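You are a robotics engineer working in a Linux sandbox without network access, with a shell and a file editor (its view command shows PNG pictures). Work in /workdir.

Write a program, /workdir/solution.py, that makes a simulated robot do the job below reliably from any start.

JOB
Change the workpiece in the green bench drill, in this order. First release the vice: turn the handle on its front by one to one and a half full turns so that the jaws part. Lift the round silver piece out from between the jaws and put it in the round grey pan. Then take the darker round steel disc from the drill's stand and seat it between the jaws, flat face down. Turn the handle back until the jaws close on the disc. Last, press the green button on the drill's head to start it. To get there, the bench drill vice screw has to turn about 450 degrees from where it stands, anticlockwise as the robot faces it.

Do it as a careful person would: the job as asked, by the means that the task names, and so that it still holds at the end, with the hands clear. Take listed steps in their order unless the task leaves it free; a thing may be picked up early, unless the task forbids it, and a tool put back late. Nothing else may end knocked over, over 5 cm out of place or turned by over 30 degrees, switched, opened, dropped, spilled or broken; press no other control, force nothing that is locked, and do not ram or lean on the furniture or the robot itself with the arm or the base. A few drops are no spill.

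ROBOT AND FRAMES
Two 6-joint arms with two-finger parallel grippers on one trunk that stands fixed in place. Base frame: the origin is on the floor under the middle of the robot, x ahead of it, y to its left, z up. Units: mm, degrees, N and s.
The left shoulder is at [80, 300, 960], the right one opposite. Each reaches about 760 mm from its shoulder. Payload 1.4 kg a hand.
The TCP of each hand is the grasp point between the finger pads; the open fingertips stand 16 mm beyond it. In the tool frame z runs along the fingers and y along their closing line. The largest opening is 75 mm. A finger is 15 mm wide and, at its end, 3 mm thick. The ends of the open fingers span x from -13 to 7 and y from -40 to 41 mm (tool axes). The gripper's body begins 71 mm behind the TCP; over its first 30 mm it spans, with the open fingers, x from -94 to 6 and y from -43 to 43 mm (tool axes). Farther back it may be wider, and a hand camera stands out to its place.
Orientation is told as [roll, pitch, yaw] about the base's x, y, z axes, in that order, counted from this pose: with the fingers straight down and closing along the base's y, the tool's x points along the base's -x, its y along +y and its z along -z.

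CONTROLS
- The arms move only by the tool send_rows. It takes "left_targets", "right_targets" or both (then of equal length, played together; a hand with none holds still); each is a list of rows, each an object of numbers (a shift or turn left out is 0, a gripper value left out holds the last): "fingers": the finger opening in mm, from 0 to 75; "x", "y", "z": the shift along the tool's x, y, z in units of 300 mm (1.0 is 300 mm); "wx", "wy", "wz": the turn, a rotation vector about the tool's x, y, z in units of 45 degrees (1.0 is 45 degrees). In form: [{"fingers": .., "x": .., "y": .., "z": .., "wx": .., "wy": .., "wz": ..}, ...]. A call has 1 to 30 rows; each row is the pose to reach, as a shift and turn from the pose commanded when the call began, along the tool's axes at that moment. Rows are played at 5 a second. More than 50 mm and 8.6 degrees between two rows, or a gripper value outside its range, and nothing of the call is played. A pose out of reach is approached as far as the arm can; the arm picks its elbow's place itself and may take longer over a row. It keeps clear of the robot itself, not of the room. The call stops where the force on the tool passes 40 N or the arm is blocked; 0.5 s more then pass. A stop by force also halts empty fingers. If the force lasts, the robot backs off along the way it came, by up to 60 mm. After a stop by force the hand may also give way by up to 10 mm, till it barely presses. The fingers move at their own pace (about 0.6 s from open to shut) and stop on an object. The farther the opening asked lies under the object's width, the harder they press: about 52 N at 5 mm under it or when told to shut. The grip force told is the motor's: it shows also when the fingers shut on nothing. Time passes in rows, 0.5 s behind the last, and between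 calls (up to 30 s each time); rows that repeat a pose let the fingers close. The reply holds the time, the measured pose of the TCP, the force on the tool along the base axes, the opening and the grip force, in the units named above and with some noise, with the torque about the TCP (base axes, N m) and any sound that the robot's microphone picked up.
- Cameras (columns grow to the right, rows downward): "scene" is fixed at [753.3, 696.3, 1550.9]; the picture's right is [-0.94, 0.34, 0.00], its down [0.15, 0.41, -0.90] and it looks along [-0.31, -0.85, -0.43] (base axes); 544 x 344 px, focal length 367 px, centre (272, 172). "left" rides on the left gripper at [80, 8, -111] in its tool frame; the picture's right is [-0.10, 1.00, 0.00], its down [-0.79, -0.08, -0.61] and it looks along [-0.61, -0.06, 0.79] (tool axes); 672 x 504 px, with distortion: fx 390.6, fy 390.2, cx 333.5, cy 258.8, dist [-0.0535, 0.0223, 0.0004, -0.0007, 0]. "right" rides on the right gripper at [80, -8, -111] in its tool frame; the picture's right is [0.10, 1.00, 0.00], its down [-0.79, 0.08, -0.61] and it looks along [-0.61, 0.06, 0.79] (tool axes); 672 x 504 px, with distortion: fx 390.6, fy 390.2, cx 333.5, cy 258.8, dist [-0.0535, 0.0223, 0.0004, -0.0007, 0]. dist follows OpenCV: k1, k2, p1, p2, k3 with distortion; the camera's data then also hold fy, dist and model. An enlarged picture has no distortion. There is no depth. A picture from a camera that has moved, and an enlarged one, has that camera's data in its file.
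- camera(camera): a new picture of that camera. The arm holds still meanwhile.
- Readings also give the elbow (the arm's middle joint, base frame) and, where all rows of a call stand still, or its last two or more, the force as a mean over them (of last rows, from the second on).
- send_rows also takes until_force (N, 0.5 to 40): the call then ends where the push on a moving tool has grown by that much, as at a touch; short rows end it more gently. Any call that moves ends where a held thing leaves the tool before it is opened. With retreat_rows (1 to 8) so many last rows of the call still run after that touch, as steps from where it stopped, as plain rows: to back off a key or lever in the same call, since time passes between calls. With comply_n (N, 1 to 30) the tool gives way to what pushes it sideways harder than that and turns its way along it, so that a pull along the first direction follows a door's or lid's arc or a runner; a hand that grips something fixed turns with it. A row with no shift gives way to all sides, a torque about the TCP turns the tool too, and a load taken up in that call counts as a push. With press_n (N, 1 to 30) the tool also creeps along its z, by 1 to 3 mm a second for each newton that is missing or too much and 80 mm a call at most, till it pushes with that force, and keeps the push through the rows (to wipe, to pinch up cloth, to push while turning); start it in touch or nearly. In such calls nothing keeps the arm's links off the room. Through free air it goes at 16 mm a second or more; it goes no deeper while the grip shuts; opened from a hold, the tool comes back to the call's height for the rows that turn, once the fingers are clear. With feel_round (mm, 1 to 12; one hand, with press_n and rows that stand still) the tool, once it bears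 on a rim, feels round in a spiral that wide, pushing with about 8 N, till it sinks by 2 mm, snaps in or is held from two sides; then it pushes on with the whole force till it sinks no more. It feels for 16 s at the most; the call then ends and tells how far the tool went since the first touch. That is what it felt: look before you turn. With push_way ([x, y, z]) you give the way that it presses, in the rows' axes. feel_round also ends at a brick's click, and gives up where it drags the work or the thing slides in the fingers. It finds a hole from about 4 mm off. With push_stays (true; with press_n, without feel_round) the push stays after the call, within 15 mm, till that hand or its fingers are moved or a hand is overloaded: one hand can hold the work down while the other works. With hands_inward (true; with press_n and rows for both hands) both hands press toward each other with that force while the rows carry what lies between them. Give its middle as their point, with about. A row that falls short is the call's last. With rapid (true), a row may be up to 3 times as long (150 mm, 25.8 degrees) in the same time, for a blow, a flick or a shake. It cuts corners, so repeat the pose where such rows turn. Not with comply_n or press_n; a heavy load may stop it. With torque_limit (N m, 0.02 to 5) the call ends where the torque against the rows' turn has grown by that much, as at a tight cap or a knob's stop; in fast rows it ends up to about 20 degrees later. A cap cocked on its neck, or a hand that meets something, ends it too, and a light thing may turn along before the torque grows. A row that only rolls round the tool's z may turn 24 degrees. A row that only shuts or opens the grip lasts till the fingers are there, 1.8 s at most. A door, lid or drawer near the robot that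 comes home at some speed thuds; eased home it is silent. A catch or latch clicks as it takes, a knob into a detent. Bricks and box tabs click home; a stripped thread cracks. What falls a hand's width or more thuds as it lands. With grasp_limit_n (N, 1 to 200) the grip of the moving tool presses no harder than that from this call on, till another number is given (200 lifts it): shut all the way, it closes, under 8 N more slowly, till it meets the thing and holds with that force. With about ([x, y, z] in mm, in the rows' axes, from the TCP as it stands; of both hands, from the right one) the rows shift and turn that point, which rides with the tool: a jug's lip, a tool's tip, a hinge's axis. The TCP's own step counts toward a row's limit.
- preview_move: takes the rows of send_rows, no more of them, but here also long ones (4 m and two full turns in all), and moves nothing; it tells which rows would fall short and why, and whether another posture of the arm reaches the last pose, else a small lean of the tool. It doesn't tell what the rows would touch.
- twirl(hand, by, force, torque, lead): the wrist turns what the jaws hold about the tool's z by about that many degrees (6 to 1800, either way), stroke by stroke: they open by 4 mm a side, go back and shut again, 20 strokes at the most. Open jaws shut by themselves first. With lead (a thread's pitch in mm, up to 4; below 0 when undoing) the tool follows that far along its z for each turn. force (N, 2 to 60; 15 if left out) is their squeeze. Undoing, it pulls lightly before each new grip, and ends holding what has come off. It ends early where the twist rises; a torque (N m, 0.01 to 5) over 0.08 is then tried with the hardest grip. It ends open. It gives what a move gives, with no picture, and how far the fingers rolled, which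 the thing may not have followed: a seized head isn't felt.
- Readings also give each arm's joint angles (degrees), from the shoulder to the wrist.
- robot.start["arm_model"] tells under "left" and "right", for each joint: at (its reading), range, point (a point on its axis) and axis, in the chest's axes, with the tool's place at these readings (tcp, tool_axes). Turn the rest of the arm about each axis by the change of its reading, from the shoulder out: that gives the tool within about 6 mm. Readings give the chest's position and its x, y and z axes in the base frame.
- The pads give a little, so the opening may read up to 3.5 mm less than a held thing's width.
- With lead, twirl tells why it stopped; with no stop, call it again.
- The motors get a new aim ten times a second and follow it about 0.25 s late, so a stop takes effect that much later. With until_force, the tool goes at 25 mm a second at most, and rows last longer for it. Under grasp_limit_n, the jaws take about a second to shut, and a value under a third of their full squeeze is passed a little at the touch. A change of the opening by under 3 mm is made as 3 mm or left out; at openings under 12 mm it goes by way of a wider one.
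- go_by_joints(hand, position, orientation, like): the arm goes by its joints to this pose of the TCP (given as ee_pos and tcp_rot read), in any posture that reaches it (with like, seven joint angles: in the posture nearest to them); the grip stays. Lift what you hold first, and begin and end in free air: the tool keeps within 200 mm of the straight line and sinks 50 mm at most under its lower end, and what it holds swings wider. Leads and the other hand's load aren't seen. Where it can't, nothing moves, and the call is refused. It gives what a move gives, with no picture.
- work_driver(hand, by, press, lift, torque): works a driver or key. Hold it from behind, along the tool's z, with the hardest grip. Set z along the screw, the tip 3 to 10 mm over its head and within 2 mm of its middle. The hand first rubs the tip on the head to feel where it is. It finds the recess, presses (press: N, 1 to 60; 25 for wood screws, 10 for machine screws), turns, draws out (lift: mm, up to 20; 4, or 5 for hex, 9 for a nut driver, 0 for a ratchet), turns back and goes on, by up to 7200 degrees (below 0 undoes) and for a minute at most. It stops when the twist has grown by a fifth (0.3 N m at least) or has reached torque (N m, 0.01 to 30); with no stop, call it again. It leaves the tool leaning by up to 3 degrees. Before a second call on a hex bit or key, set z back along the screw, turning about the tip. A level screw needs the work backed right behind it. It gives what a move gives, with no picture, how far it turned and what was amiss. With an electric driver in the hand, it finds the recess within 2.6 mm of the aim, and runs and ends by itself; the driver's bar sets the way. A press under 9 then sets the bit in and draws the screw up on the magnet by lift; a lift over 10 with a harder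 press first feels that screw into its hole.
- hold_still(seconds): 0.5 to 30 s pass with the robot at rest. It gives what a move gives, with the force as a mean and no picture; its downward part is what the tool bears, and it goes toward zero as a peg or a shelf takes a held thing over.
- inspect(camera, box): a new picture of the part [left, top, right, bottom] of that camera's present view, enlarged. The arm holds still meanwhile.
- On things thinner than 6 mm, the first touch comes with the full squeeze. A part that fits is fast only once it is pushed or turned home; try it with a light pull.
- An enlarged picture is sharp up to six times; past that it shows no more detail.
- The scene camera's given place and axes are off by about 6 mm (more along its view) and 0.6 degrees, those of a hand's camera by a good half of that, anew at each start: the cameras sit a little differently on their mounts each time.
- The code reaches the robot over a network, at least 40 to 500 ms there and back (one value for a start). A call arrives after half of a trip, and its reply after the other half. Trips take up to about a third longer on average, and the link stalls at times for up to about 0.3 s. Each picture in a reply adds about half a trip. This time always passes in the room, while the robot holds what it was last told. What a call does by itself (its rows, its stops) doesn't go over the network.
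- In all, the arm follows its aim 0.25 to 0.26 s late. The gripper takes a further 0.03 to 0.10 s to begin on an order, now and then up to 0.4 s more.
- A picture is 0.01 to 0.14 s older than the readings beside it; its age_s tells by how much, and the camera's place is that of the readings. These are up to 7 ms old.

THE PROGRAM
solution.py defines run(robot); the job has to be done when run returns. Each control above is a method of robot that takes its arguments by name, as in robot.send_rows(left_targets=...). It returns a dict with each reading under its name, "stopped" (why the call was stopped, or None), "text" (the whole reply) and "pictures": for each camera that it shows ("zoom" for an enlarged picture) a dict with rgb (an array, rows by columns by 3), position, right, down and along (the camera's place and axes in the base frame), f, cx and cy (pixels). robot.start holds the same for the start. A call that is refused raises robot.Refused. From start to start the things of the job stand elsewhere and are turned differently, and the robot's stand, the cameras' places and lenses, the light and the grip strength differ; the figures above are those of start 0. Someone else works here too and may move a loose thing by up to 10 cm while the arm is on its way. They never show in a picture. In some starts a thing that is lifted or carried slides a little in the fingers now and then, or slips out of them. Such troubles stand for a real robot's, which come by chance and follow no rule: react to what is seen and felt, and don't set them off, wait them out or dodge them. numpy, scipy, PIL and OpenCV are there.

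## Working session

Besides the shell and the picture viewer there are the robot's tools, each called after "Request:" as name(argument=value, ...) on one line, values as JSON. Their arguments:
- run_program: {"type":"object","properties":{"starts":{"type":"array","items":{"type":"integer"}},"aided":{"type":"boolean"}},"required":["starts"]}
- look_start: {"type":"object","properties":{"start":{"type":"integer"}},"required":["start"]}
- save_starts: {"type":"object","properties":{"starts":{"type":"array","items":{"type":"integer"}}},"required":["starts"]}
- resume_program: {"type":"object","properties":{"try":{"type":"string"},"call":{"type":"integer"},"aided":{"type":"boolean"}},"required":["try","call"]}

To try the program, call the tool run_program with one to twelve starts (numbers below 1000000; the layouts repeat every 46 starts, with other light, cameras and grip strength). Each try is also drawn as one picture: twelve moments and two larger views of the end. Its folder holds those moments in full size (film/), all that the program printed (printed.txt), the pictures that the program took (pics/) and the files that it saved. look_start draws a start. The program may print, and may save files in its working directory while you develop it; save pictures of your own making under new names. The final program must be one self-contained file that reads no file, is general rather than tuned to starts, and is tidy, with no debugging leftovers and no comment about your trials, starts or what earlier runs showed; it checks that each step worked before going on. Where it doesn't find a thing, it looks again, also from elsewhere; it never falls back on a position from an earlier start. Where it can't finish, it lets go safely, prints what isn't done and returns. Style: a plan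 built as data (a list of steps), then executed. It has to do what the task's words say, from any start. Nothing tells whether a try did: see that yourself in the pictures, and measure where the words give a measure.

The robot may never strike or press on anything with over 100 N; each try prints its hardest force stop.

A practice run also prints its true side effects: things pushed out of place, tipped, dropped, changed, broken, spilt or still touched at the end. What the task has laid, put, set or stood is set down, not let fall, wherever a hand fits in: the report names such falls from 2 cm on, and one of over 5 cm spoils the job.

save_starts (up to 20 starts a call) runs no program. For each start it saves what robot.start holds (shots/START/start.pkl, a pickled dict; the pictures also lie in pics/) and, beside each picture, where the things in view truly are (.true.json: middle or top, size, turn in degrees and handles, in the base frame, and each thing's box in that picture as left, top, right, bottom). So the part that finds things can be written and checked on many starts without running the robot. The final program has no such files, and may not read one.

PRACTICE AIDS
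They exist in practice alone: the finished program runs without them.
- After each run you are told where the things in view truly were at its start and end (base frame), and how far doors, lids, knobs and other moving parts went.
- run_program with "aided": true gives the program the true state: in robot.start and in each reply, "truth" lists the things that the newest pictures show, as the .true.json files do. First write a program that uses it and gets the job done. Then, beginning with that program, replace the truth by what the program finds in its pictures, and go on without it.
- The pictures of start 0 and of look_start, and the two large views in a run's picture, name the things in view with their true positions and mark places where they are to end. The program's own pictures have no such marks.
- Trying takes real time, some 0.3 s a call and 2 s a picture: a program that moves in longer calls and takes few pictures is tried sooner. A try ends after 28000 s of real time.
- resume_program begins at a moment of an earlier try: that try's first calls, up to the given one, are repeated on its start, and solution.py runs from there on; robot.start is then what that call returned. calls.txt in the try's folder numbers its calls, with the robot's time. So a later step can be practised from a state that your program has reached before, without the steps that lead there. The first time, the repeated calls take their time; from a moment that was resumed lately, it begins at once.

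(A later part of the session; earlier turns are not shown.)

```bash
cd /workdir; cat src/10_geometry.py src/20_model.py
```

```text
import collections
import copy
import itertools

import cv2
import numpy as np
from scipy.spatial import ConvexHull
from scipy.spatial.transform import Rotation

X, Y, Z = np.eye(3)


# ---------------------------------------------------------------- geometry

def unit(v):
    v = np.asarray(v, float)
    return v / np.linalg.norm(v, axis=-1, keepdims=True)


def turn(vector):
    """Rotation matrix of a rotation vector in degrees."""
    return cv2.Rodrigues(np.radians(np.asarray(vector, float)))[0]


def turn_vector(rotation):
    return Rotation.from_matrix(rotation).as_rotvec(degrees=True)


def cross(a, b):
    """The cross product along the last axis; quicker than numpy's for a few vectors."""
    return a[..., [1, 2, 0]] * b[..., [2, 0, 1]] - a[..., [2, 0, 1]] * b[..., [1, 2, 0]]


def angle_about(axis, a, b):
    """Degrees by which a has to turn about the axis to point like b."""
    return np.degrees(np.arctan2(axis @ cross(a, b), a @ b - (a @ axis) * (b @ axis)))


def pose(rotation=np.eye(3), position=(0, 0, 0)):
    matrix = np.eye(4)
    matrix[:3, :3], matrix[:3, 3] = rotation, position
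    return matrix


def shift(vector):
    return pose(position=vector)


def swing(vector, point):
    """Rotation about a point."""
    rotation = turn(vector)
    return pose(rotation, point - rotation @ point)


def nudge(step, point=np.zeros(3)):
    """Small motion: three shifts and three turns about a point."""
    return shift(step[:3]) @ swing(step[3:6], point)


def inverse(matrix):
    return pose(matrix[:3, :3].T, -matrix[:3, :3].T @ matrix[:3, 3])


def carry(matrix, points):
    return np.asarray(points, float) @ matrix[:3, :3].T + matrix[:3, 3]


def wrap(degrees):
    return (degrees + 180) % 360 - 180


def lathe(origin, axis, profile, sides=24):
    """Points of a body of revolution; the profile lists (place along the axis, radius)."""
    across = unit(np.cross(axis, Y if abs(axis[1]) < 0.9 else X))
    angles = np.arange(sides)[:, None] * 2 * np.pi / sides
    ring = np.cos(angles) * across + np.sin(angles) * np.cross(axis, across)
    return np.concatenate([np.asarray(origin) + axis * at + ring * radius for at, radius in profile])


def ball(centre, radius, sides=16):
    angles = np.linspace(0, np.pi, sides // 2 + 1)
    return lathe(centre, Z, zip(radius * np.cos(angles), radius * np.sin(angles)), sides)


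def block(xs, ys, zs, radius=0.0, sides=12):
    """Points of a box whose edges are rounded, or with four sides chamfered."""
    rounding = ball((0, 0, 0), 1.0, sides) if radius else np.zeros((1, 3))
    points = []
    for signs in itertools.product((-1, 1), repeat=3):
        corner = [span[sign > 0] - sign * radius for span, sign in zip((xs, ys, zs), signs)]
        points.append(corner + radius * rounding[(rounding * signs > -1e-9).all(1)])
    return np.concatenate(points)


class Solid:
    """A convex body with a finish: 'green', 'plain' (any other colour) or 'shiny'."""

    def __init__(self, name, finish, points):
        self.name, self.finish, self.points = name, finish, np.asarray(points, float)
        hull = ConvexHull(self.points)
        _, first, facet = np.unique(hull.equations.round(4) + 0.0, axis=0, return_index=True, return_inverse=True)
        self.planes = hull.equations[first]
        facet = facet.ravel()
        triangle, corner = np.nonzero(facet[:, None] < facet[hull.neighbors])
        self.edges = np.c_[hull.simplices[triangle, (corner + 1) % 3], hull.simplices[triangle, (corner + 2) % 3]]
        self.sides = np.c_[facet[triangle], facet[hull.neighbors[triangle, corner]]]
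        self.sharp = (self.planes[self.sides[:, 0], :3] * self.planes[self.sides[:, 1], :3]).sum(1) < 0.8
        self.centre = (self.points.min(0) + self.points.max(0)) / 2
        self.radius = np.linalg.norm(self.points - self.centre, axis=1).max()

    def moved(self, matrix):
        other = copy.copy(self)
        other.points, other.centre = carry(matrix, self.points), carry(matrix, self.centre)
        other.planes = self.planes @ inverse(matrix)
        return other


def moved(solids, matrix):
    return [solid.moved(matrix) for solid in solids]


def cast(solids, eye, rays):
    """For unit rays from the eye: which solid each meets first (-1 for none), and how far away."""
    index, depth = np.full(len(rays), -1), np.full(len(rays), np.inf)
    for number, solid in enumerate(solids):
        offset = solid.centre - eye
        near = np.flatnonzero(offset @ offset - np.maximum(rays @ offset, 0) ** 2 < solid.radius ** 2)
        if not len(near):
            continue
        slope = rays[near] @ solid.planes[:, :3].T
        slope[slope == 0] = 1e-12
        reach = -(solid.planes @ np.r_[eye, 1]) / slope
        enter = np.where(slope < 0, reach, -np.inf).max(1)
        leave = np.where(slope > 0, reach, np.inf).min(1)
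        hit = (enter < leave) & (enter > 0) & (enter < depth[near])
        index[near[hit]], depth[near[hit]] = number, enter[hit]
    return index, depth


# ---------------------------------------------------------------- shapes
# The drill's frame has its origin on the floor under the spindle, x along the vice screw away
# from the operator, y to the operator's left and z up.

STAND_TOP = 770.0
PAN_FLOOR = 774.0
BASE_TOP = 829.0
SEAT = 910.0                            # floor of the gap between the jaws
DECK = 928.0                            # flat back of the sliding jaw
JAW_TOP = 931.0
FIXED_FACE, SLIDING_FACE = 20.5, -22.5  # the jaws' faces; the sliding one at zero travel
SCREW_LEAD = 4.0
HUB = np.array([-232.0, 0.0, 905.8])
CRANK_RADIUS = 37.3
BUTTON = np.array([-63.0, 22.5, 1240.3])
LAMP = np.array([-52.0, 0.0, 1285.0])
PIECE_RADIUS = 20.0
PIECE_HEIGHT = {'silver piece': 29.0, 'steel disc': 20.0}
PIECE_WEIGHT = {'silver piece': 0.95, 'steel disc': 1.9}
STAND_POSE = pose(turn(20 * Z), (32, 3, 0))
STAND_HALF = np.array([400.0, 235.0])
SCENE_ERROR = [5, 5, 8, 0.5, 0.5, 0.5]  # how far the fixed camera may be from where it is said to be

STAND = Solid('stand', 'green', block((-400, 400), (-235, 235), (730, STAND_TOP))).moved(STAND_POSE)
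DRILL = [
    Solid('bed', 'green', block((-180, 70), (-55.5, 55.5), (850, 881), 8)),
    Solid('slide', 'plain', block((-50.2, 19.2), (-42.2, 42.2), (875, SEAT))),
    Solid('fixed plate', 'plain', block((FIXED_FACE, 26.8), (-55.1, 55.1), (900.8, 929))),
    Solid('fixed jaw', 'green', np.r_[block((27.5, 57.5), (-55.2, 55.2), (870, 929.9), 4, 4),
                                      block((27.5, 69.8), (-55.2, 55.2), (870, 912.8), 4, 4)]),
    Solid('label', 'plain', block((-115, -45), (-55.8, -40), (857.5, 873.5))),
    Solid('swivel', 'green', lathe((-40, 0, 0), Z, [(820, 78), (836, 78)], 32)),
    Solid('base', 'green', block((-110, 283), (-122, 122), (765, BASE_TOP), 21)),
    Solid('foot', 'green', lathe((180.3, 0, 0), Z, [(815, 67), (1018.5, 39.4)])),
    Solid('column', 'shiny', lathe((180.3, 0, 0), Z, [(1000, 33.3), (1200, 33.3)])),
    Solid('head', 'green', block((-50, 250.5), (-65, 65), (1170, 1350), 19.5)),
    Solid('cover', 'green', block((-80.5, 419), (-91, 91), (1309, 1416), 27.5)),
    Solid('name plate', 'plain', block((-80.8, 0), (-55, 55), (1350, 1380))),
    Solid('start button', 'green', lathe(BUTTON, X, [(0, 11.8), (20, 11.8)])),
    Solid('stop button', 'shiny', lathe(BUTTON * (1, -1, 1), X, [(0, 11.8), (20, 11.8)])),
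    Solid('chuck', 'shiny', lathe((0, 0, 0), Z, [(1060.7, 13.3), (1125, 21.2), (1190, 21.2)])),
    Solid('bit', 'shiny', lathe((0, 0, 0), Z, [(1001, 1.9), (1070, 1.9)], 8)),
    Solid('collar', 'shiny', lathe(HUB, X, [(19.2, 21.5), (38.8, 21.5)])),
    Solid('neck', 'shiny', lathe(HUB, X, [(0, 10.8), (25, 10.8)])),
    Solid('hub', 'shiny', ball(HUB, 15.9)),
]
# Known only roughly: they hide things and are kept clear of, but are not matched to pictures.
SURROUNDINGS = [
    STAND,
    Solid('feed lever', 'shiny', np.r_[ball((60, -85, 1230), 26), ball((-78, -98, 1345), 22)]),
    Solid('motor', 'green', lathe((330, 0, 0), Z, [(1140, 80), (1310, 80)])),
    Solid('post', 'green', lathe((325, 345, 0), Z, [(700, 35), (1600, 35)], 8)),
]
SLIDING_JAW = [
    Solid('deck', 'green', block((-170.9, -48.7), (-48.5, 48.5), (884, DECK), 7.6)),
    Solid('sliding jaw', 'green', block((-67.7, -30.5), (-55.2, 55.2), (910.9, 932), 6, 4)),
    Solid('sliding plate', 'plain', block((-30.7, SLIDING_FACE), (-54.3, 54.3), (911, 929.1))),
]
CRANK = [
    Solid('weight', 'shiny', ball(HUB - 25 * Z, 13.8)),
    Solid('bar', 'shiny', lathe(HUB, Z, [(0, 6.7), (35, 6.7)], 12)),
    Solid('knob', 'shiny', ball(HUB + CRANK_RADIUS * Z, 10.9)),
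    Solid('peg', 'shiny', lathe(HUB + CRANK_RADIUS * Z, X, [(-44.8, 5.5), (-41, 7.2), (-28, 9), (-7, 4.8)], 12)),
]
PIECES = {name: Solid(name, 'shiny', lathe((0, 0, 0), Z, [(0, 18.5), (1.5, 20), (height - 1.5, 20), (height, 18.5)], 32))
          for name, height in PIECE_HEIGHT.items()}
MATCHED = {solid.name for solid in DRILL + SLIDING_JAW}
PAN_RINGS = lathe((0, 0, 0), Z, [(0, 64.5), (40, 70.2), (0, 60.5), (40, 66.2)], 16).reshape(4, 16, 3)
PAN = [Solid('pan', 'plain', PAN_RINGS[:, [side - 1, side]].reshape(-1, 3)) for side in range(16)] + [
    Solid('pan', 'plain', lathe((0, 0, 0), Z, [(0, 64), (PAN_FLOOR - STAND_TOP, 64)], 16))]
# The sides of the loose things take on the colours around them, so each is looked for by its top.
TOPS = {name: Solid(name, 'shiny', lathe((0, 0, 0), Z, [(height - 1.6, 19.6), (height, 18.2)], 32))
        for name, height in PIECE_HEIGHT.items()}
TOPS['pan'] = Solid('pan', 'shiny', lathe((0, 0, 0), Z, [(39, 70.1), (39.8, 69.6)], 48))
# A piece that has come to lie on its side is looked for as a whole.
BODIES = {name: Solid(name, 'plain', lathe((0, 0, 0), Z, [(0.5, 19.7), (height - 0.5, 19.7)], 32))
          for name, height in PIECE_HEIGHT.items()}
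TRUNK = [
    Solid('trunk', 'plain', block((-70, 130), (-390, 390), (850, 925))),
    Solid('trunk', 'plain', lathe((0, 0, 0), Z, [(0, 70), (850, 70)], 12)),
    Solid('trunk', 'plain', lathe((-10, 0, 0), Z, [(900, 35), (1700, 35)], 12)),
]

# Sections through a finger in the tool's frame: z, x of its back, its thickness, its back's set-off.
FINGER_SECTIONS = [(14.5, -5.5, 2.5, 0), (-10, -28, 6.4, 0.8), (-31, -47, 14.6, 2.4), (-55, -62, 24.8, 2), (-61, -62, 24.8, 2)]
FINGER_EDGE = 6.5                       # x of the finger's straight edge
FINGER_END = 16.0
FINGERS = [(side, Solid('finger', 'shiny', [(x, side * y, z) for z, back, thick, set_off in FINGER_SECTIONS[first:first + count]
                                            for x, y in ((FINGER_EDGE, 0), (FINGER_EDGE, thick), (back, thick), (back, set_off))]))
           for side in (1, -1) for first, count in ((0, 2), (1, 2), (2, 3))]
PALM = [
    Solid('palm', 'plain', block((-94, 7), (-64, 64), (-83, -60))),
    Solid('palm', 'plain', lathe((-44, 0, 0), Z, [(-200, 31), (-83, 31)], 12)),
]


def crank_pose(angle):
    """The crank turned anticlockwise, as the operator faces it, from where its peg is on top."""
    return swing(-angle * X, HUB)


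def stance(name, heading):
    """A thing's pose at its place. With a heading it lies on its side, its top facing that way and its x axis down."""
    if heading is None:
        return np.eye(4)
    return pose(turn(heading * Z) @ turn(90 * Y), PIECE_RADIUS * Z) @ shift(-PIECE_HEIGHT[name] / 2 * Z)


def figure(name, heading):
    """What a thing is known by in pictures."""
    return TOPS[name] if heading is None else BODIES[name].moved(stance(name, heading))


def hand_solids(opening):
    return [finger.moved(shift(side * opening / 2 * Y)) for side, finger in FINGERS] + PALM
```

```bash
cd /workdir; cat src/30_vision.py
```

```text
# ---------------------------------------------------------------- pictures

UNPAINTED = 0.6                         # the weight of an edge that green paint does not bear out
GRAZING = 0.17                          # the sine of the least angle under which a flat top can be made out


def sample(image, pixels):
    """Interpolated values of an image at pixel positions of shape (rows, columns, 2)."""
    places = (pixels - 0.5).astype(np.float32)
    return cv2.remap(image, places[..., 0], places[..., 1], cv2.INTER_LINEAR, borderMode=cv2.BORDER_REPLICATE)


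def greenness(rgb):
    """Near 1 on the machine's green paint and near 0 on everything else."""
    red, green, blue = np.moveaxis(rgb, -1, 0)
    return np.clip(((green - 0.7 * red - 0.3 * blue) / (green + 12) - 0.07) / 0.13, 0, 1)


class View:
    """A picture without distortion, and the pose that its camera reports."""

    def __init__(self, picture):
        self.focal = np.array([picture['f'], picture.get('fy', picture['f'])])
        self.middle = np.array([picture['cx'], picture['cy']])
        rgb = np.ascontiguousarray(picture['rgb'])
        if picture.get('dist') is not None:
            matrix = np.array([[self.focal[0], 0, self.middle[0]], [0, self.focal[1], self.middle[1]], [0, 0, 1]])
            rgb = cv2.undistort(rgb, matrix, np.asarray(picture['dist'], float))
        self.rgb = cv2.GaussianBlur(rgb.astype(np.float32), (0, 0), 0.7)
        self.size = np.array(rgb.shape[1::-1])
        axes = np.c_[picture['right'], picture['down'], picture['along']]
        self.pose = pose(Rotation.from_matrix(axes).as_matrix(), picture['position'])

    def project(self, points):
        """Pixels of points given in the camera's frame."""
        return self.middle + self.focal * points[..., :2] / np.maximum(points[..., 2:], 1e-3)

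    def rays(self, pixels):
        return unit(np.c_[(pixels - self.middle) / self.focal, np.ones(len(pixels))])

    def holds(self, pixels, border=3):
        return ((pixels > border) & (pixels < self.size - border)).all(-1)

    def edge_field(self, blur):
        """Per pixel: the direction of its edge (as a doubled angle) and the slope of its greenness."""
        dx, dy = (cv2.Sobel(self.rgb, -1, *order) / (8 * self.rgb.mean(2, keepdims=True) + 160) for order in ((1, 0), (0, 1)))
        doubled = np.dstack([(dx * dx - dy * dy).sum(2), 2 * (dx * dy).sum(2)])
        doubled /= np.linalg.norm(doubled, axis=2, keepdims=True) + 0.05 ** 2
        green = greenness(cv2.GaussianBlur(self.rgb, (0, 0), 0.8))
        slope = np.dstack([cv2.Sobel(green, -1, 1, 0), cv2.Sobel(green, -1, 0, 1)]) / 2
        field = cv2.GaussianBlur(np.dstack([doubled, slope]), (0, 0), blur)
        field[[0, -1]] = field[:, [0, -1]] = 0
        return field


class Outline:
    """Points on the visible edges of solids that are given in a camera's frame."""

    def __init__(self, view, solids, wanted, spacing=5.0):
        rows = [np.zeros((0, 4))]
        for number, solid in enumerate(solids):
            if not wanted(solid):
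                continue
            facing = (solid.planes[:, 3] > 0)[solid.sides]
            chosen = (facing[:, 0] != facing[:, 1]) | (facing.all(1) & solid.sharp & (solid.finish != 'shiny'))
            edges = solid.edges[chosen]
            ends = solid.points[edges]
            length = np.linalg.norm(ends[:, 0] - ends[:, 1], axis=1)
            direction = (ends[:, 0] - ends[:, 1]) / length[:, None]
            seen = length * np.linalg.norm(np.cross(direction, unit(ends.mean(1))), axis=1)
            steps = np.cumsum(seen * view.focal[0] / np.maximum(ends[..., 2].mean(1), 60) / spacing)
            marks = np.arange(0.5, steps[-1] if len(steps) else 0)
            which = np.searchsorted(steps, marks)
            begins = np.r_[0, steps][which]
            rows.append(np.c_[np.full(len(marks), number), edges[which], (marks - begins) / (steps[which] - begins)])
        rows = np.concatenate(rows)
        self.owner, self.ends, self.share = rows[:, 0].astype(int), rows[:, 1:3].astype(int), rows[:, 3:]
        points = self.points(solids)
        self.pixels = view.project(points)
        along = view.project(self.points(solids, 1e-3)) - self.pixels + 1e-12
        self.normals = unit(along[:, ::-1] * (1, -1))
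        self.keep((points[:, 2] > 30) & view.holds(self.pixels))
        distance = np.linalg.norm(self.points(solids), axis=1)
        met = [cast(solids, np.zeros(3), view.rays(self.pixels + side * self.normals)) for side in (-1.2, 1.2)]
        slack = 1.0 + 6 * distance / view.focal[0]
        own = [index == self.owner for index, _ in met]
        hidden = [~mine & (depth < distance - slack) for mine, (_, depth) in zip(own, met)]
        paint = np.array([float(solid.finish == 'green') for solid in solids] + [0.5])
        self.contrast = paint[met[1][0]] - paint[met[0][0]]
        names = np.array([solid.name for solid in solids] + [''])
        seam = (met[0][0] != met[1][0]) & (names[met[0][0]] == names[met[1][0]])
        self.keep((own[0] | own[1]) & ~hidden[0] & ~hidden[1] & ~seam)

    def keep(self, mask):
        for name, values in list(vars(self).items()):
            setattr(self, name, values[mask])

    def points(self, solids, further=0.0):
        every = np.concatenate([solid.points for solid in solids])
        first = np.cumsum([0] + [len(solid.points) for solid in solids])[self.owner]
        share = self.share + further
        return every[first + self.ends[:, 0]] * (1 - share) + every[first + self.ends[:, 1]] * share

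    def scores(self, view, field, solids, motions):
        """How well the outline lies on the picture's edges after each of the motions."""
        across, down = self.normals.T
        pattern = np.c_[across ** 2 - down ** 2, 2 * across * down, self.contrast[:, None] * self.normals]
        points = np.c_[self.points(solids), np.ones(len(pattern))].astype(np.float32)
        return np.concatenate([
            sample(field, view.project(points @ batch[:, :3].transpose(0, 2, 1))).reshape(len(batch), -1) @ pattern.ravel()
            for batch in np.array_split(np.asarray(motions, np.float32), len(motions) // 500 + 1)])

    def matches(self, view, reach, count=4):
        """The picture's best edges along each normal: their offsets in pixels and their strengths."""
        offsets = np.arange(-reach - 3.0, reach + 4.0)
        line = self.pixels[:, None] + offsets[:, None] * self.normals[:, None]
        along = self.normals[:, None, ::-1] * (1, -1)
        colour = np.mean([sample(view.rgb, line + side * along) for side in (-1.5, 0, 1.5)], axis=0)
        level = colour.mean(2)
        slope = np.linalg.norm(colour[:, 2:] - colour[:, :-2], axis=2) / (level[:, 2:] + level[:, :-2] + 40)
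        green = greenness(colour)
        step = (green[:, 6:] + green[:, 5:-1] - green[:, 1:-5] - green[:, :-6]) / 2
        before, middle, after = slope[:, 1:-3], slope[:, 2:-2], slope[:, 3:-1]
        sign = self.contrast[:, None]
        agree = np.clip(step * np.sign(sign) / 0.5, -1, 1)
        gate = np.where(sign == 0, UNPAINTED, np.where(abs(sign) == 1, 0.2 + 0.8 * agree, 0.5 + 0.5 * agree)).clip(0.03)
        strength = middle ** 2 / (middle ** 2 + 0.07 ** 2) * gate * (middle >= before) * (middle > after)
        strength *= view.holds(line[:, 3:-3])
        place = offsets[3:-3] + 0.5 * (after - before) / np.maximum(2 * middle - before - after, 1e-6)
        best = np.argsort(-strength, axis=1)[:, :count]
        return np.take_along_axis(place, best, 1).clip(-reach, reach), np.take_along_axis(strength, best, 1)


Fit = collections.namedtuple('Fit', 'values covariance support count')


def align(views, build, wanted, spread, start=None, reaches=(12, 6, 3)):
    """Adjust parameters until the model's edges lie on those of the pictures.

    build(parameters) gives, for each view, the solids in that camera's frame; spread is how far
    each parameter may be from zero, or their covariance. The result tells what share of
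    how many outline points the pictures bear out.
    """
    values = np.zeros(len(spread)) if start is None else np.array(start, float)
    prior = np.linalg.inv(spread if np.ndim(spread) == 2 else np.diag(np.square(spread)))
    for reach in reaches:
        scenes = build(values)
        outlines = [Outline(view, solids, wanted) for view, solids in zip(views, scenes)]
        seen = [number for number, outline in enumerate(outlines) if len(outline.owner)]
        if not seen:
            return Fit(values, np.linalg.inv(prior), 0.0, 0)
        found = [outlines[n].matches(views[n], reach) for n in seen]
        offsets, strengths = (np.concatenate(part) for part in zip(*found))
        columns = []
        for step in np.eye(len(values)) * 0.01:
            changed = build(values + step)
            columns.append(np.concatenate([
                ((views[n].project(outlines[n].points(changed[n])) - outlines[n].pixels) * outlines[n].normals).sum(1)
                for n in seen]) / 0.01)
        jacobian, change = np.array(columns).T, np.zeros(len(values))
        for width in np.geomspace(reach / 2, max(reach / 8, 0.8), 12):
            misses = offsets - (jacobian @ change)[:, None]
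            weights = strengths * np.exp(-0.5 * (misses / width) ** 2)
            weights /= weights.sum(1, keepdims=True) + 0.15
            trust = 0.25 / max(width, 1.0) ** 2
            information = trust * (jacobian.T * weights.sum(1)) @ jacobian + prior
            pull = trust * jacobian.T @ (weights * misses).sum(1) - prior @ (values + change)
            change += np.linalg.solve(information, pull)
        values = values + change
    support = (strengths * np.exp(-0.5 * (misses / 1.2) ** 2)).max(1).mean()
    return Fit(values, np.linalg.inv(information), float(support), len(offsets))


def best_apart(places, scores, distance, count):
    """The highest-scoring places that lie at least the distance apart, as indices."""
    scores, chosen = np.array(scores, float), []
    while len(chosen) < count and np.isfinite(scores).any():
        chosen.append(int(scores.argmax()))
        scores[np.linalg.norm(places - places[chosen[-1]], axis=1) < distance] = -np.inf
    return chosen


def grid(*axes):
    return np.stack(np.meshgrid(*axes, indexing='ij'), -1).reshape(-1, len(axes))


def shifts(vectors):
    matrices = np.tile(np.eye(4), (len(vectors), 1, 1))
    matrices[:, :3, 3] = vectors
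    return matrices


def is_matched(solid):
    return solid.name in MATCHED


def find_drill(view, robot_solids):
    """Where the drill stands in a picture of the whole scene: (fit, pose in the base frame), best first."""
    to_camera, field = inverse(view.pose), view.edge_field(1.8)
    machine = DRILL + SLIDING_JAW + [STAND]
    offsets = grid(np.arange(-144, 150, 12), np.arange(-144, 150, 12), [0])
    motions = shifts(offsets @ to_camera[:3, :3].T)
    places, scores = [], []
    for x, y, yaw in grid((550, 850), (-300, 0, 300), np.arange(-105, 106, 5)):
        solids = moved(machine, to_camera @ pose(turn(yaw * Z), (x, y, 0)))
        outline = Outline(view, solids, lambda solid: True, 7)
        if len(outline.owner):
            places.append(offsets + (x, y, yaw))
            scores.append(outline.scores(view, field, solids, motions))
    places, found = np.concatenate(places), []
    blockers = moved(robot_solids, to_camera)
    for x, y, yaw in places[best_apart(places * (1, 1, 5), np.concatenate(scores), 40, 6)]:
        def standing(values):
            return pose(turn((yaw + values[8]) * Z), (x + values[6], y + values[7], 0))

        fit = align([view], lambda values: [moved(machine, nudge(values) @ to_camera @ standing(values)) + blockers],
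                    lambda solid: is_matched(solid) or solid.name == 'stand', SCENE_ERROR + [20, 20, 4], None, (8, 6, 4, 3))
        found.append((fit, standing(fit.values)))
    return sorted(found, key=lambda entry: -(entry[0].support - 0.15) * entry[0].count)


def lock_on(view, solids, blockers, wanted, spread, random, frame=np.eye(4)):
    """Fit the small motion, told in a frame, that brings solids from where they are expected to where they are seen."""
    def build(values):
        return [moved(solids, frame @ nudge(values) @ inverse(frame)) + blockers]

    scene = solids + blockers
    outline = Outline(view, scene, wanted, 8)
    starts = [np.zeros(6)]
    if len(outline.owner) > 10:
        guesses = random.multivariate_normal(np.zeros(6), 1.5 * spread, 10000)
        motions = shifts(guesses[:, :3])
        motions[:, :3, :3] = Rotation.from_rotvec(guesses[:, 3:], degrees=True).as_matrix()
        starts.append(guesses[outline.scores(view, view.edge_field(3), scene, frame @ motions @ inverse(frame)).argmax()])
    fits = [align([view], build, wanted, spread, start, (12, 7, 4, 3)) for start in starts]
    return max(fits, key=lambda fit: fit.support - 0.001 * fit.values @ np.linalg.solve(spread, fit.values))


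Find = collections.namedtuple('Find', 'merit place heading')


class Sight:
    """A view whose camera has a known place in the drill's frame; sure if the view itself bears that out."""

    def __init__(self, view, to_camera, blockers, sure=True):
        self.view, self.to_camera, self.blockers, self.sure = view, to_camera, blockers, sure

    def eye(self):
        return inverse(self.to_camera)[:3, 3]

    def scene(self, solids):
        return moved(solids, self.to_camera) + self.blockers

    def fit(self, build, others, spread, reaches=(8, 5, 3)):
        """Align the solids that build(values) gives, in the drill's frame, among the others."""
        rest, names = self.scene(others), {solid.name for solid in build(np.zeros(len(spread)))}
        return align([self.view], lambda values: [moved(build(values), self.to_camera) + rest],
                     lambda solid: solid.name in names, spread, None, reaches)

    def face(self, shape, others):
        """Pixels spread over a shape, and which of them are in plain view, from high enough above it."""
        spokes = shape.points[::len(shape.points) // 16] - shape.centre
        points = carry(self.to_camera, shape.centre + np.concatenate([share * spokes for share in (0.25, 0.55, 0.8)]))
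        pixels, rays = self.view.project(points), unit(points)
        plain = cast(self.scene([shape] + others), np.zeros(3), rays)[0] == 0
        return pixels, plain & self.view.holds(pixels) & (rays @ self.to_camera[:3, 2] < -GRAZING)

    def merit(self, name, place, heading, others):
        """How much the picture shows a thing: an edge all round, and within it no green and no edges but a lying piece's streaks."""
        shape = figure(name, heading).moved(shift(place))
        view, scene = self.view, self.scene([shape] + others)
        pixels, plain = self.face(shape, others)
        outline = Outline(view, scene, lambda solid: solid is scene[0], 3)
        if plain.mean() < 0.25 or len(outline.owner) < 8:
            return 0.0
        outline.contrast[:] = 0
        offsets, strengths = outline.matches(view, 4)
        edge = (strengths * np.exp(-0.5 * (offsets / 1.5) ** 2)).max(1).mean() / UNPAINTED
        within = sample(view.edge_field(1.0), pixels[None, plain])[0, :, :2]
        rough = np.linalg.norm(within, axis=1).mean()
        if heading is not None:
            ends = view.project(carry(self.to_camera, shape.centre + np.outer((-5, 5), turn(heading * Z) @ X)))
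            across, down = unit(ends[1] - ends[0])
            rough = (rough + within.mean(0) @ (across ** 2 - down ** 2, 2 * across * down)) / 2
        return float((edge - rough) * (1 - greenness(sample(view.rgb, pixels[None, plain])).mean()) * min(1, 0.35 + plain.mean()))

    def scan(self, shape, field, places, scale):
        """How well a shape's outline lies on the picture's edges at each of the places."""
        scores, spacing = np.full(len(places), -np.inf), float(np.clip(shape.radius * scale / 10, 1.5, 6))
        _, cell = np.unique(places // 40, axis=0, return_inverse=True)
        for members in (np.flatnonzero(cell.ravel() == number) for number in range(cell.max() + 1)):
            middle = places[members].mean(0)
            solids = [shape.moved(self.to_camera @ shift(middle))]
            outline = Outline(self.view, solids, lambda _: True, spacing)
            if len(outline.owner) > 8:
                outline.contrast *= 2
                motions = shifts((places[members] - middle) @ self.to_camera[:3, :3].T)
                scores[members] = outline.scores(self.view, field, solids, motions) / (len(outline.owner) + 10)
        return scores

    def search(self, name, others, places, headings):
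        """The likeliest of the places and headings for a thing, each refined: finds, best first."""
        view, rest, shapes = self.view, self.scene(others), [figure(name, heading) for heading in headings]
        seen = carry(self.to_camera, places + shapes[0].centre)
        inside = view.holds(view.project(seen), -20) & (seen[:, 2] > 60) & (unit(seen) @ self.to_camera[:3, 2] < -GRAZING)
        if not inside.any():
            return []
        places, seen = places[inside], seen[inside]
        scale = view.focal[0] / np.median(seen[:, 2])
        field = view.edge_field(float(np.clip(1.5 * scale, 1.0, 4.0)))
        scores = np.array([self.scan(shape, field, places, scale) for shape in shapes])
        marks = lathe(np.zeros(3), Z, [(0, 0.8 * TOPS[name].radius)], 4) @ self.to_camera[:3, :3].T
        depths = np.array([cast(rest, np.zeros(3), unit(seen + mark))[1] for mark in marks])
        scores[:, (depths < np.linalg.norm(seen, axis=1) - TOPS[name].radius).all(0)] = -np.inf
        levels = [np.where(places[:, 2] == level, scores.max(0), -np.inf) for level in np.unique(places[:, 2])]
        finds = []
        for index in (index for level in levels for index in best_apart(places, level, 10, 6 if np.isfinite(level).sum() > 1500 else 4)):
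            place, heading = places[index], headings[scores[:, index].argmax()]
            shape = figure(name, heading)
            fit = self.fit(lambda values: [shape.moved(pose(turn(values[2] * Z), place + (*values[:2], 0)))], others,
                           [5, 5, 0.01 if heading is None else 12], np.clip(np.array([5, 3, 2]) * scale, 3, 14).round())
            place, heading = place + (*fit.values[:2], 0), None if heading is None else heading + fit.values[2]
            finds.append(Find(self.merit(name, place, heading, others), place, heading))
        return sorted(finds, key=lambda find: -find.merit)
```

```bash
cd /workdir; cat src/40_arm.py src/50_control.py
```

```text
# ---------------------------------------------------------------- arms

TOOL_DOWN = np.diag([-1.0, 1.0, -1.0])
TURNING_JOINTS = [0, 1, 3, 4, 5, 6]
DIRECTIONS = unit(np.r_[[Z, -Z], lathe((0, 0, 0), Z, [(0, 1)], 24), lathe((0, 0, 0), Z, [(1, 1), (-1, 1)], 8),
                        lathe((0, 0, 0), Z, [(2.4, 1), (-2.4, 1), (1, 2.4), (-1, 2.4)], 4)]).astype(np.float32)


def tool_axes(azimuth, tilt, roll=0.0):
    """Fingers tilted from straight down toward an azimuth, then rolled about themselves."""
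    return turn(azimuth * Z) @ turn(-tilt * Y) @ TOOL_DOWN @ turn(roll * Z)


def between(start, end, millimetres, degrees):
    """Poses along the straight way from start (left out) to end, in steps no longer than given."""
    vector, way = turn_vector(end[:3, :3] @ start[:3, :3].T), end[:3, 3] - start[:3, 3]
    count = int(max(np.linalg.norm(way) / millimetres, np.linalg.norm(vector) / degrees)) + 1
    return [pose(turn(vector * k / count) @ start[:3, :3], start[:3, 3] + way * k / count) for k in range(1, count + 1)]


def beads(start, end, radius, count):
    start, end = np.append(start, radius), np.append(end, radius)
    return start + np.arange(count)[:, None] / max(count - 1, 1) * (end - start)


class Obstacles:
    """Quick, slightly pessimistic distances from spheres to convex solids."""

    def __init__(self, solids):
        self.extents = np.array([(solid.points @ DIRECTIONS.T).max(0) for solid in solids], np.float32)
        self.low = np.array([solid.points.min(0) for solid in solids], np.float32).T[..., None]
        self.high = np.array([solid.points.max(0) for solid in solids], np.float32).T[..., None]

    def clearance(self, spheres, horizon=30.0):
        """The least distance of any of the spheres (rows of x, y, z, radius), if it is under the horizon."""
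        columns = np.ascontiguousarray(spheres.T, np.float32)
        centres, radii = columns[:3, None], columns[3]
        solid, sphere = np.nonzero(np.maximum(self.low - centres, centres - self.high).max(0) - radii < horizon)
        if not len(solid):
            return horizon
        gaps = (columns[:3, sphere].T @ DIRECTIONS.T - self.extents[solid]).max(1) - radii[sphere]
        return min(horizon, float(gaps.min()))


class Kinematics:
    """One arm's chain of six joints, in the base frame."""

    def __init__(self, start, name):
        model = start['arm_model'][name]
        chest = pose(np.array(start['chest axes']).T, start['chest position'])
        self.home = np.array(model['at'])[TURNING_JOINTS]
        self.low, self.high = np.array(model['range'])[TURNING_JOINTS].T
        self.points = carry(chest, np.array(model['point'])[TURNING_JOINTS])
        self.axes = unit(np.array(model['axis'])[TURNING_JOINTS] @ chest[:3, :3].T)
        self.tool = chest @ pose(Rotation.from_matrix(np.array(model['tool_axes']).T).as_matrix(), model['tcp'])
        twists = np.zeros((6, 4, 4))
        twists[:, :3, :3] = np.cross(np.eye(3), self.axes[:, None])
        twists[:, :3, 3] = np.cross(self.points, self.axes)
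        self.twists, self.squares = twists, twists @ twists
        self.wrist = self.points[5] + self.axes[5] * (self.axes[5] @ (self.points[4] - self.points[5]))
        self.limbs = np.diff(self.points[1:4], axis=0)
        self.straight = self.home[2] - angle_about(self.axes[2], *self.limbs)
        self.low[2] = max(self.low[2], self.straight)

    def chain(self, joints):
        """The tool's pose, and a point and the direction of each joint's axis."""
        angles = np.radians(joints - self.home)[:, None, None]
        links = np.eye(4) + np.sin(angles) * self.twists + (1 - np.cos(angles)) * self.squares
        for k in range(1, 6):
            links[k] = links[k - 1] @ links[k]
        points = (links[:, :3, :3] @ self.points[..., None])[..., 0] + links[:, :3, 3]
        return links[5] @ self.tool, points, (links[:, :3, :3] @ self.axes[..., None])[..., 0]

    def posture(self, target):
        """The joint angles that put the tool at the target, whatever their ranges; None if it is too far away."""
        motion, (waist, pitch, _, _, side, roll) = target @ inverse(self.tool), self.axes
        first = angle_about(waist, self.wrist - self.points[0], carry(motion, self.wrist) - self.points[0])
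        motion = swing(-first * waist, self.points[0]) @ motion
        pointing = motion[:3, :3] @ roll
        total = angle_about(pitch, roll, pointing)
        reach = carry(motion, self.wrist) - turn(total * pitch) @ (self.wrist - self.points[3]) - self.points[1]
        upper, lower = np.linalg.norm(self.limbs, axis=1)
        bend = (reach @ reach - upper ** 2 - lower ** 2) / (2 * upper * lower)
        if abs(bend) > 1:
            return None
        third = self.straight + np.degrees(np.arccos(bend)) - self.home[2]
        second = angle_about(pitch, self.limbs[0] + turn(third * pitch) @ self.limbs[1], reach)
        fifth = angle_about(side, roll, turn(-total * pitch) @ pointing)
        sixth = angle_about(roll, side, turn(-fifth * side) @ turn(-total * pitch) @ motion[:3, :3] @ side)
        return wrap(self.home + (first, second, third, total - second - third, fifth, sixth))

    def solve(self, target, near, forward=None, spare=3.0, slack=0.5):
        """Joint angles in their ranges, near the given ones, that put the tool within the slack of the target, or None."""
        joints = np.array(near, float)
        for _ in range(40):
            tool, points, axes = (forward or self.chain)(joints)
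            miss = np.append(target[:3, 3] - tool[:3, 3], 200 * cv2.Rodrigues(target[:3, :3] @ tool[:3, :3].T)[0])
            if miss @ miss < 0.01:
                return joints
            jacobian = np.hstack([cross(axes, tool[:3, 3] - points), 200 * axes])
            step = np.degrees(np.linalg.solve(jacobian @ jacobian.T + 60 * np.eye(6), jacobian @ miss))
            step *= min(1, 25 / np.abs(step).max())
            before, joints = joints, np.clip(joints + step, self.low + spare, self.high - spare)
            if np.abs(joints - before).max() < 0.003:
                break
        return joints if miss @ miss < slack ** 2 else None


def hand_spheres(opening, camera):
    """Spheres that cover the gripper, in the tool's frame."""
    finger = np.concatenate([
        beads((4.5, 1.5, 14), (4.5, 2, -58), 2, 13), beads((-4, 1.5, 14), (-45, 3, -31), 2, 11),
        beads((2.5, 3.5, -10), (2.5, 21, -54), 4, 6), beads((-24, 3.5, -10), (-56, 20, -45), 4, 6),
        beads((-56, 6, -45), (-88, 6, -56), 7, 4), beads((-88, 20, -56), (-2, 20, -62), 8, 6)])
    finger[:, 1] += opening / 2
    palm = [beads((x, -36, -71), (x, 36, -71), 12, 5) for x in (-5, -31, -57, -83)]
    return np.concatenate([finger, finger * (1, -1, 1, 1), *palm, beads((-44, 0, -100), (-44, 0, -175), 31, 4),
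                           beads((-82, 0, -98), (-82, 0, -98), 20, 1), beads((0, 0, camera[2]), camera, 7, 8),
                           beads(camera, camera, 17, 1)])


def link_spheres(chain):
    """Spheres that cover the upper arm, the forearm and the wrist, in the frame of the chain."""
    tool, points, _ = chain
    wrist = carry(tool, (-44, 0, -170))
    outward = unit(points[4] - carry(tool, (-44, 0, -167)))
    return np.concatenate([beads((points[1] + 2 * points[2]) / 3, points[2], 42, 3), beads(points[2], points[3], 42, 7)[1:],
                           beads(wrist + 45 * outward, wrist + 66 * outward, 39, 2)])


def arm_solids(chain, opening, camera):
    """The whole arm as solids, in the frame of the chain."""
    tool, points, _ = chain
    spheres = link_spheres(chain)
    limbs = [(points[1], points[2], 40), (points[2], points[3], 40), (spheres[-2, :3], spheres[-1, :3], 37),
             (carry(tool, (-20, 0, camera[2])), carry(tool, camera), 12)]
    return moved(hand_solids(opening), tool) + [
        Solid('arm', 'plain', np.r_[ball(start, radius, 8), ball(end, radius, 8)]) for start, end, radius in limbs]


def find_way(start, goal, free, low, high, random):
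    """A list of joint postures from start to goal whose straight connections are free, or None."""
    def passable(a, b):
        count = int(np.abs(b - a).max() / 1.5) + 2
        order = sorted(range(1, count), key=lambda k: -(k & -k))
        return all(free(a + (b - a) * k / count) for k in order)

    def grow(tree, toward, stride):
        nearest = int(np.argmin(np.abs(np.array([node for node, _ in tree]) - toward).sum(1)))
        way = toward - tree[nearest][0]
        node = tree[nearest][0] + way * min(1, stride / max(np.abs(way).max(), 1e-9))
        if free(node) and passable(tree[nearest][0], node):
            tree.append((node, nearest))
            return True
        return False

    def trace(tree):
        nodes, at = [], len(tree) - 1
        while at is not None:
            nodes.append(tree[at][0])
            at = tree[at][1]
        return nodes

    if passable(start, goal):
        return [start, goal]
    trees = [[(start, None)], [(goal, None)]]
    for attempt in range(900):
        this, other = trees[attempt % 2], trees[1 - attempt % 2]
        around = start + (goal - start) * random.random() + random.normal(0, 18 + attempt / 20, 6)
        if grow(this, np.clip(around, low, high), 14) and grow(other, this[-1][0], 360):
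            way = trace(trees[0])[::-1] + trace(trees[1])[1:]
            for _ in range(40):
                first, last = sorted(random.integers(0, len(way), 2))
                if last - first > 1 and passable(way[first], way[last]):
                    way = way[:first + 1] + way[last:]
            return way
    return None


# ---------------------------------------------------------------- moving and looking with one arm

DEAD_BAND = np.array([0.15, 0.7, 0.5, 0.45, 0.28, 0.25])    # degrees by which friction holds each joint back
STIFFNESS = np.array([1400, 1400, 1400, 190, 190, 190])     # newton millimetres a degree
# An arm's errors: where the drill stands (6), what its joints read (6), how its hand sits on the wrist (6).
ARM_ERROR = np.array([13, 13, 2, 0.3, 0.3, 0.8] + [1.5] * 6 + [2, 2, 2, 1.2, 1.2, 1.2])
ARM_DRIFT = np.array([0] * 6 + [0.16] * 6 + [0.8, 0.8, 0.8, 0.1, 0.1, 0.1])
WIDE_OPEN = 75.0
FAST, LADEN, STEADY, GENTLE = (30, 6), (20, 4), (10, 3), (4, 1.5)   # millimetres and degrees a row


class Setback(Exception):
    """Something did not go as planned."""


class Arm:
    """An arm with its camera. Its poses are true ones in the drill's frame, as far as its looks have taught it."""

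    def __init__(self, robot, name, random):
        self.robot, self.name, self.random = robot, name, random
        self.kinematics = Kinematics(robot.start, name)
        self.lead, self.bias, self.held, self.weight = np.zeros(6), np.zeros(6), None, 0.0
        self.read(robot.start)
        self.goal = self.aim = self.last_look = self.joints
        view = View(robot.start['pictures'][name])
        self.stated_mount = inverse(view.pose) @ self.kinematics.chain(self.joints)[0]
        fingers = hand_solids(self.opening)
        fit = align([view], lambda values: [moved(fingers, nudge(values) @ self.stated_mount)],
                    lambda solid: solid.name == 'finger', [3, 3, 3.5, 0.3, 0.3, 0.3], None, (24, 16, 8, 4, 3))
        self.mount = nudge(fit.values) @ self.stated_mount
        self.camera = inverse(self.mount)[:3, 3]

    def start_from(self, drill):
        self.to_drill, self.calibrated = inverse(drill), False
        self.learn(np.zeros(len(ARM_ERROR)), np.diag(ARM_ERROR ** 2))

    def learn(self, errors, doubt):
        self.errors, self.doubt = errors, doubt
        self.frame, self.seat = nudge(errors[:6], HUB / (2, 1, 1)) @ self.to_drill, nudge(errors[12:])

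    def read(self, reply):
        rotation = Rotation.from_euler('xyz', reply[self.name + '_tcp_rot'], degrees=True).as_matrix()
        self.joints = np.array(reply[self.name + '_joint angles'])[TURNING_JOINTS]
        self.refine(pose(rotation @ TOOL_DOWN, reply[self.name + '_ee_pos']))
        self.opening = reply[self.name + '_gripper_width']
        self.reply = reply

    def refine(self, stated_tool):
        joints = self.kinematics.solve(stated_tool, self.joints, spare=-10)
        self.joints = self.joints if joints is None else joints

    def rebase(self, share=1.0):
        """In free air: go on from where the arm is, and take a share of its miss as a lasting one."""
        self.goal, self.bias = self.joints, self.bias + share * (self.goal - self.joints)

    def chain(self, joints):
        tool, points, axes = self.kinematics.chain(joints + self.errors[6:12])
        return self.frame @ tool @ self.seat, carry(self.frame, points), axes @ self.frame[:3, :3].T

    def tool(self):
        return self.chain(self.joints)[0]

    def force(self):
        return self.frame[:3, :3] @ self.reply[self.name + '_contact_force']

    def sag(self, joints, push=0.0):
        """Degrees by which each joint gives under the weight that the hand carries and the push that it gives."""
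        tool, points, axes = self.chain(joints)
        return -np.cross(axes, tool[:3, 3] - points) @ (self.weight * Z + push) / STIFFNESS

    def solids(self):
        return arm_solids(self.chain(self.joints), self.opening, self.camera)

    def hand(self):
        """Spheres that cover the hand and what it holds, in the tool's frame."""
        load = [] if self.held is None else [[(*self.held.centre, 25)]]
        return np.concatenate([hand_spheres(self.opening, self.camera)] + load)

    def spheres(self, joints, hand):
        """The arm's spheres in a posture, with those of the hand given in the tool's frame."""
        chain = self.chain(joints)
        return np.r_[np.c_[carry(chain[0], hand[:, :3]), hand[:, 3]], link_spheres(chain)]

    def postures(self, poses, spare=3.0):
        """A posture for each of the poses, with so many degrees to spare at every joint; None if one is out of reach."""
        kinematics, found = self.kinematics, []
        for target in poses:
            joints = kinematics.posture(inverse(self.frame) @ target @ inverse(self.seat))
            if joints is None:
                return None
            found.append(joints - self.errors[6:12])
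            if (found[-1] < kinematics.low + spare).any() or (found[-1] > kinematics.high - spare).any():
                return None
        return found

    def leeway(self, joints):
        """Degrees to the nearest end of a joint's range, or millimetres to the full stretch if those are fewer."""
        stretch = ((joints[2] - self.kinematics.straight) / 7.2) ** 2
        return min(stretch, np.minimum(joints - self.kinematics.low, self.kinematics.high - joints).min())

    def send(self, rows, **options):
        try:
            reply = self.robot.send_rows(**{self.name + '_targets': rows}, **options)
        except self.robot.Refused as refusal:
            raise Setback(f'a move was refused: {refusal}')
        self.read(reply)
        if reply['stopped']:
            self.goal, self.aim, self.lead, self.bias = self.joints, self.joints - self.sag(self.joints), np.zeros(6), np.zeros(6)
        return reply['stopped']

    def follow(self, postures, eagerness=3.0, push=0.0):
        """Go through the postures, one a row, leading each joint by its friction and its load."""
        aims = [self.kinematics.chain(self.aim)[0]]
        for posture in postures:
            self.lead = np.clip(self.lead + eagerness * (posture - self.goal), -DEAD_BAND, DEAD_BAND)
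            self.goal, self.aim = posture, posture + self.lead + self.bias - self.sag(posture, push)
            aims += between(aims[-1], self.kinematics.chain(self.aim)[0], 45, 8)
        for first in range(1, len(aims), 30):
            steps = [inverse(aims[first - 1]) @ aim for aim in aims[first:first + 30]]
            rows = [np.r_[step[:3, 3] / 300, turn_vector(step[:3, :3]) / 45].tolist() for step in steps]
            stopped = self.send([dict(zip(('x', 'y', 'z', 'wx', 'wy', 'wz'), row)) for row in rows])
            if stopped:
                raise Setback(f'the {self.name} arm was stopped: {stopped}')

    def sweep(self, way, pace):
        """Go straight, by the joints, from each posture of the way to the next."""
        postures, last = [], self.chain(way[0])[0]
        for start, end in zip(way, way[1:]):
            fine = np.linspace(start, end, int(np.abs(end - start).max() / 0.25) + 2)[1:]
            for number, posture in enumerate(fine, 1):
                tool = self.chain(posture)[0]
                if number == len(fine) or len(between(last, tool, *pace)) > 1:
                    postures.append(posture)
                    last = tool
        self.follow(postures)

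    def trace(self, poses):
        """Go through the poses, one a row, or as near to them as the arm can stretch."""
        postures = [self.goal]
        for target in poses:
            postures.append(self.kinematics.solve(target, postures[-1], self.chain, 0.5, 12.0))
            if postures[-1] is None:
                raise Setback(f'the {self.name} arm cannot follow its way')
        self.follow(postures[1:])

    def glide(self, poses, pace):
        """Go straight from where the tool is aimed through each of the poses."""
        corners = [self.chain(self.goal)[0]] + list(poses)
        self.trace([step for pair in zip(corners, corners[1:]) for step in between(*pair, *pace)])

    def slide(self, vector, pace=GENTLE):
        self.glide([shift(vector) @ self.chain(self.goal)[0]], pace)

    def settle(self, target, limits):
        """In free air: bring the tool to the target, within limits along the drill's axes."""
        weights, bias = 1 / np.r_[limits, 2.0, 2.0, 2.0], self.bias
        for attempt in range(9):
            tool, points, axes = self.chain(self.joints)
            miss = weights * np.r_[target[:3, 3] - tool[:3, 3], turn_vector(target[:3, :3] @ tool[:3, :3].T)]
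            self.rebase()
            if np.abs(miss[:3]).max() < 1 + attempt // 6 and np.abs(miss[3:]).max() < 1.5 + attempt // 6:
                return
            jacobian = weights * np.c_[np.radians(np.cross(axes, tool[:3, 3] - points)), axes]
            step = np.linalg.solve(jacobian @ jacobian.T + 0.15 * np.eye(6), jacobian @ miss)
            self.follow([self.goal + step * (0.65 if attempt else 0.8)], 1.3)
        self.bias = bias
        self.follow([self.joints])
        raise Setback(f'something is in the way of the {self.name} hand')

    def relax(self):
        """Stop pressing on whatever the hand touches."""
        self.sweep([self.goal, self.joints], STEADY)

    def fingers(self, opening):
        self.send([{'fingers': opening}])
        return self.opening

    def look(self, solids, blockers):
        """Take a picture, and learn the arm's errors from how the drill lies in it."""
        view = View(self.robot.camera(camera=self.name)['pictures'][self.name])
        self.refine(view.pose @ self.stated_mount)
        travel = min(1.0, 0.3 + np.abs(self.joints - self.last_look).max() / 30)
        errors, doubt, self.last_look = self.errors, self.doubt + np.diag(ARM_DRIFT ** 2) * travel, self.joints
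        expected, columns = self.mount @ inverse(self.tool()), []
        for step in np.eye(len(errors)) * 0.01:
            self.learn(errors + step, doubt)
            change = self.mount @ inverse(self.tool()) @ inverse(expected)
            columns.append(np.r_[change[:3, 3], turn_vector(change[:3, :3])] / 0.01)
        jacobian = np.array(columns).T
        spread = jacobian @ doubt @ jacobian.T
        hand = moved(hand_solids(self.opening), self.mount) + moved(blockers, expected)
        load = [] if self.held is None else [self.held.moved(self.mount)]
        fit = lock_on(view, moved(solids, expected), hand + load, is_matched, spread, self.random)
        self.learn(errors, doubt)
        sure = fit.support > 0.25 and fit.count > 80
        if sure:
            self.calibrated = True
            gain = doubt @ jacobian.T @ np.linalg.inv(spread)
            self.learn(errors + gain @ fit.values, doubt - gain @ (spread - fit.covariance) @ gain.T)
        return Sight(view, self.mount @ inverse(self.tool()), hand, sure)
```

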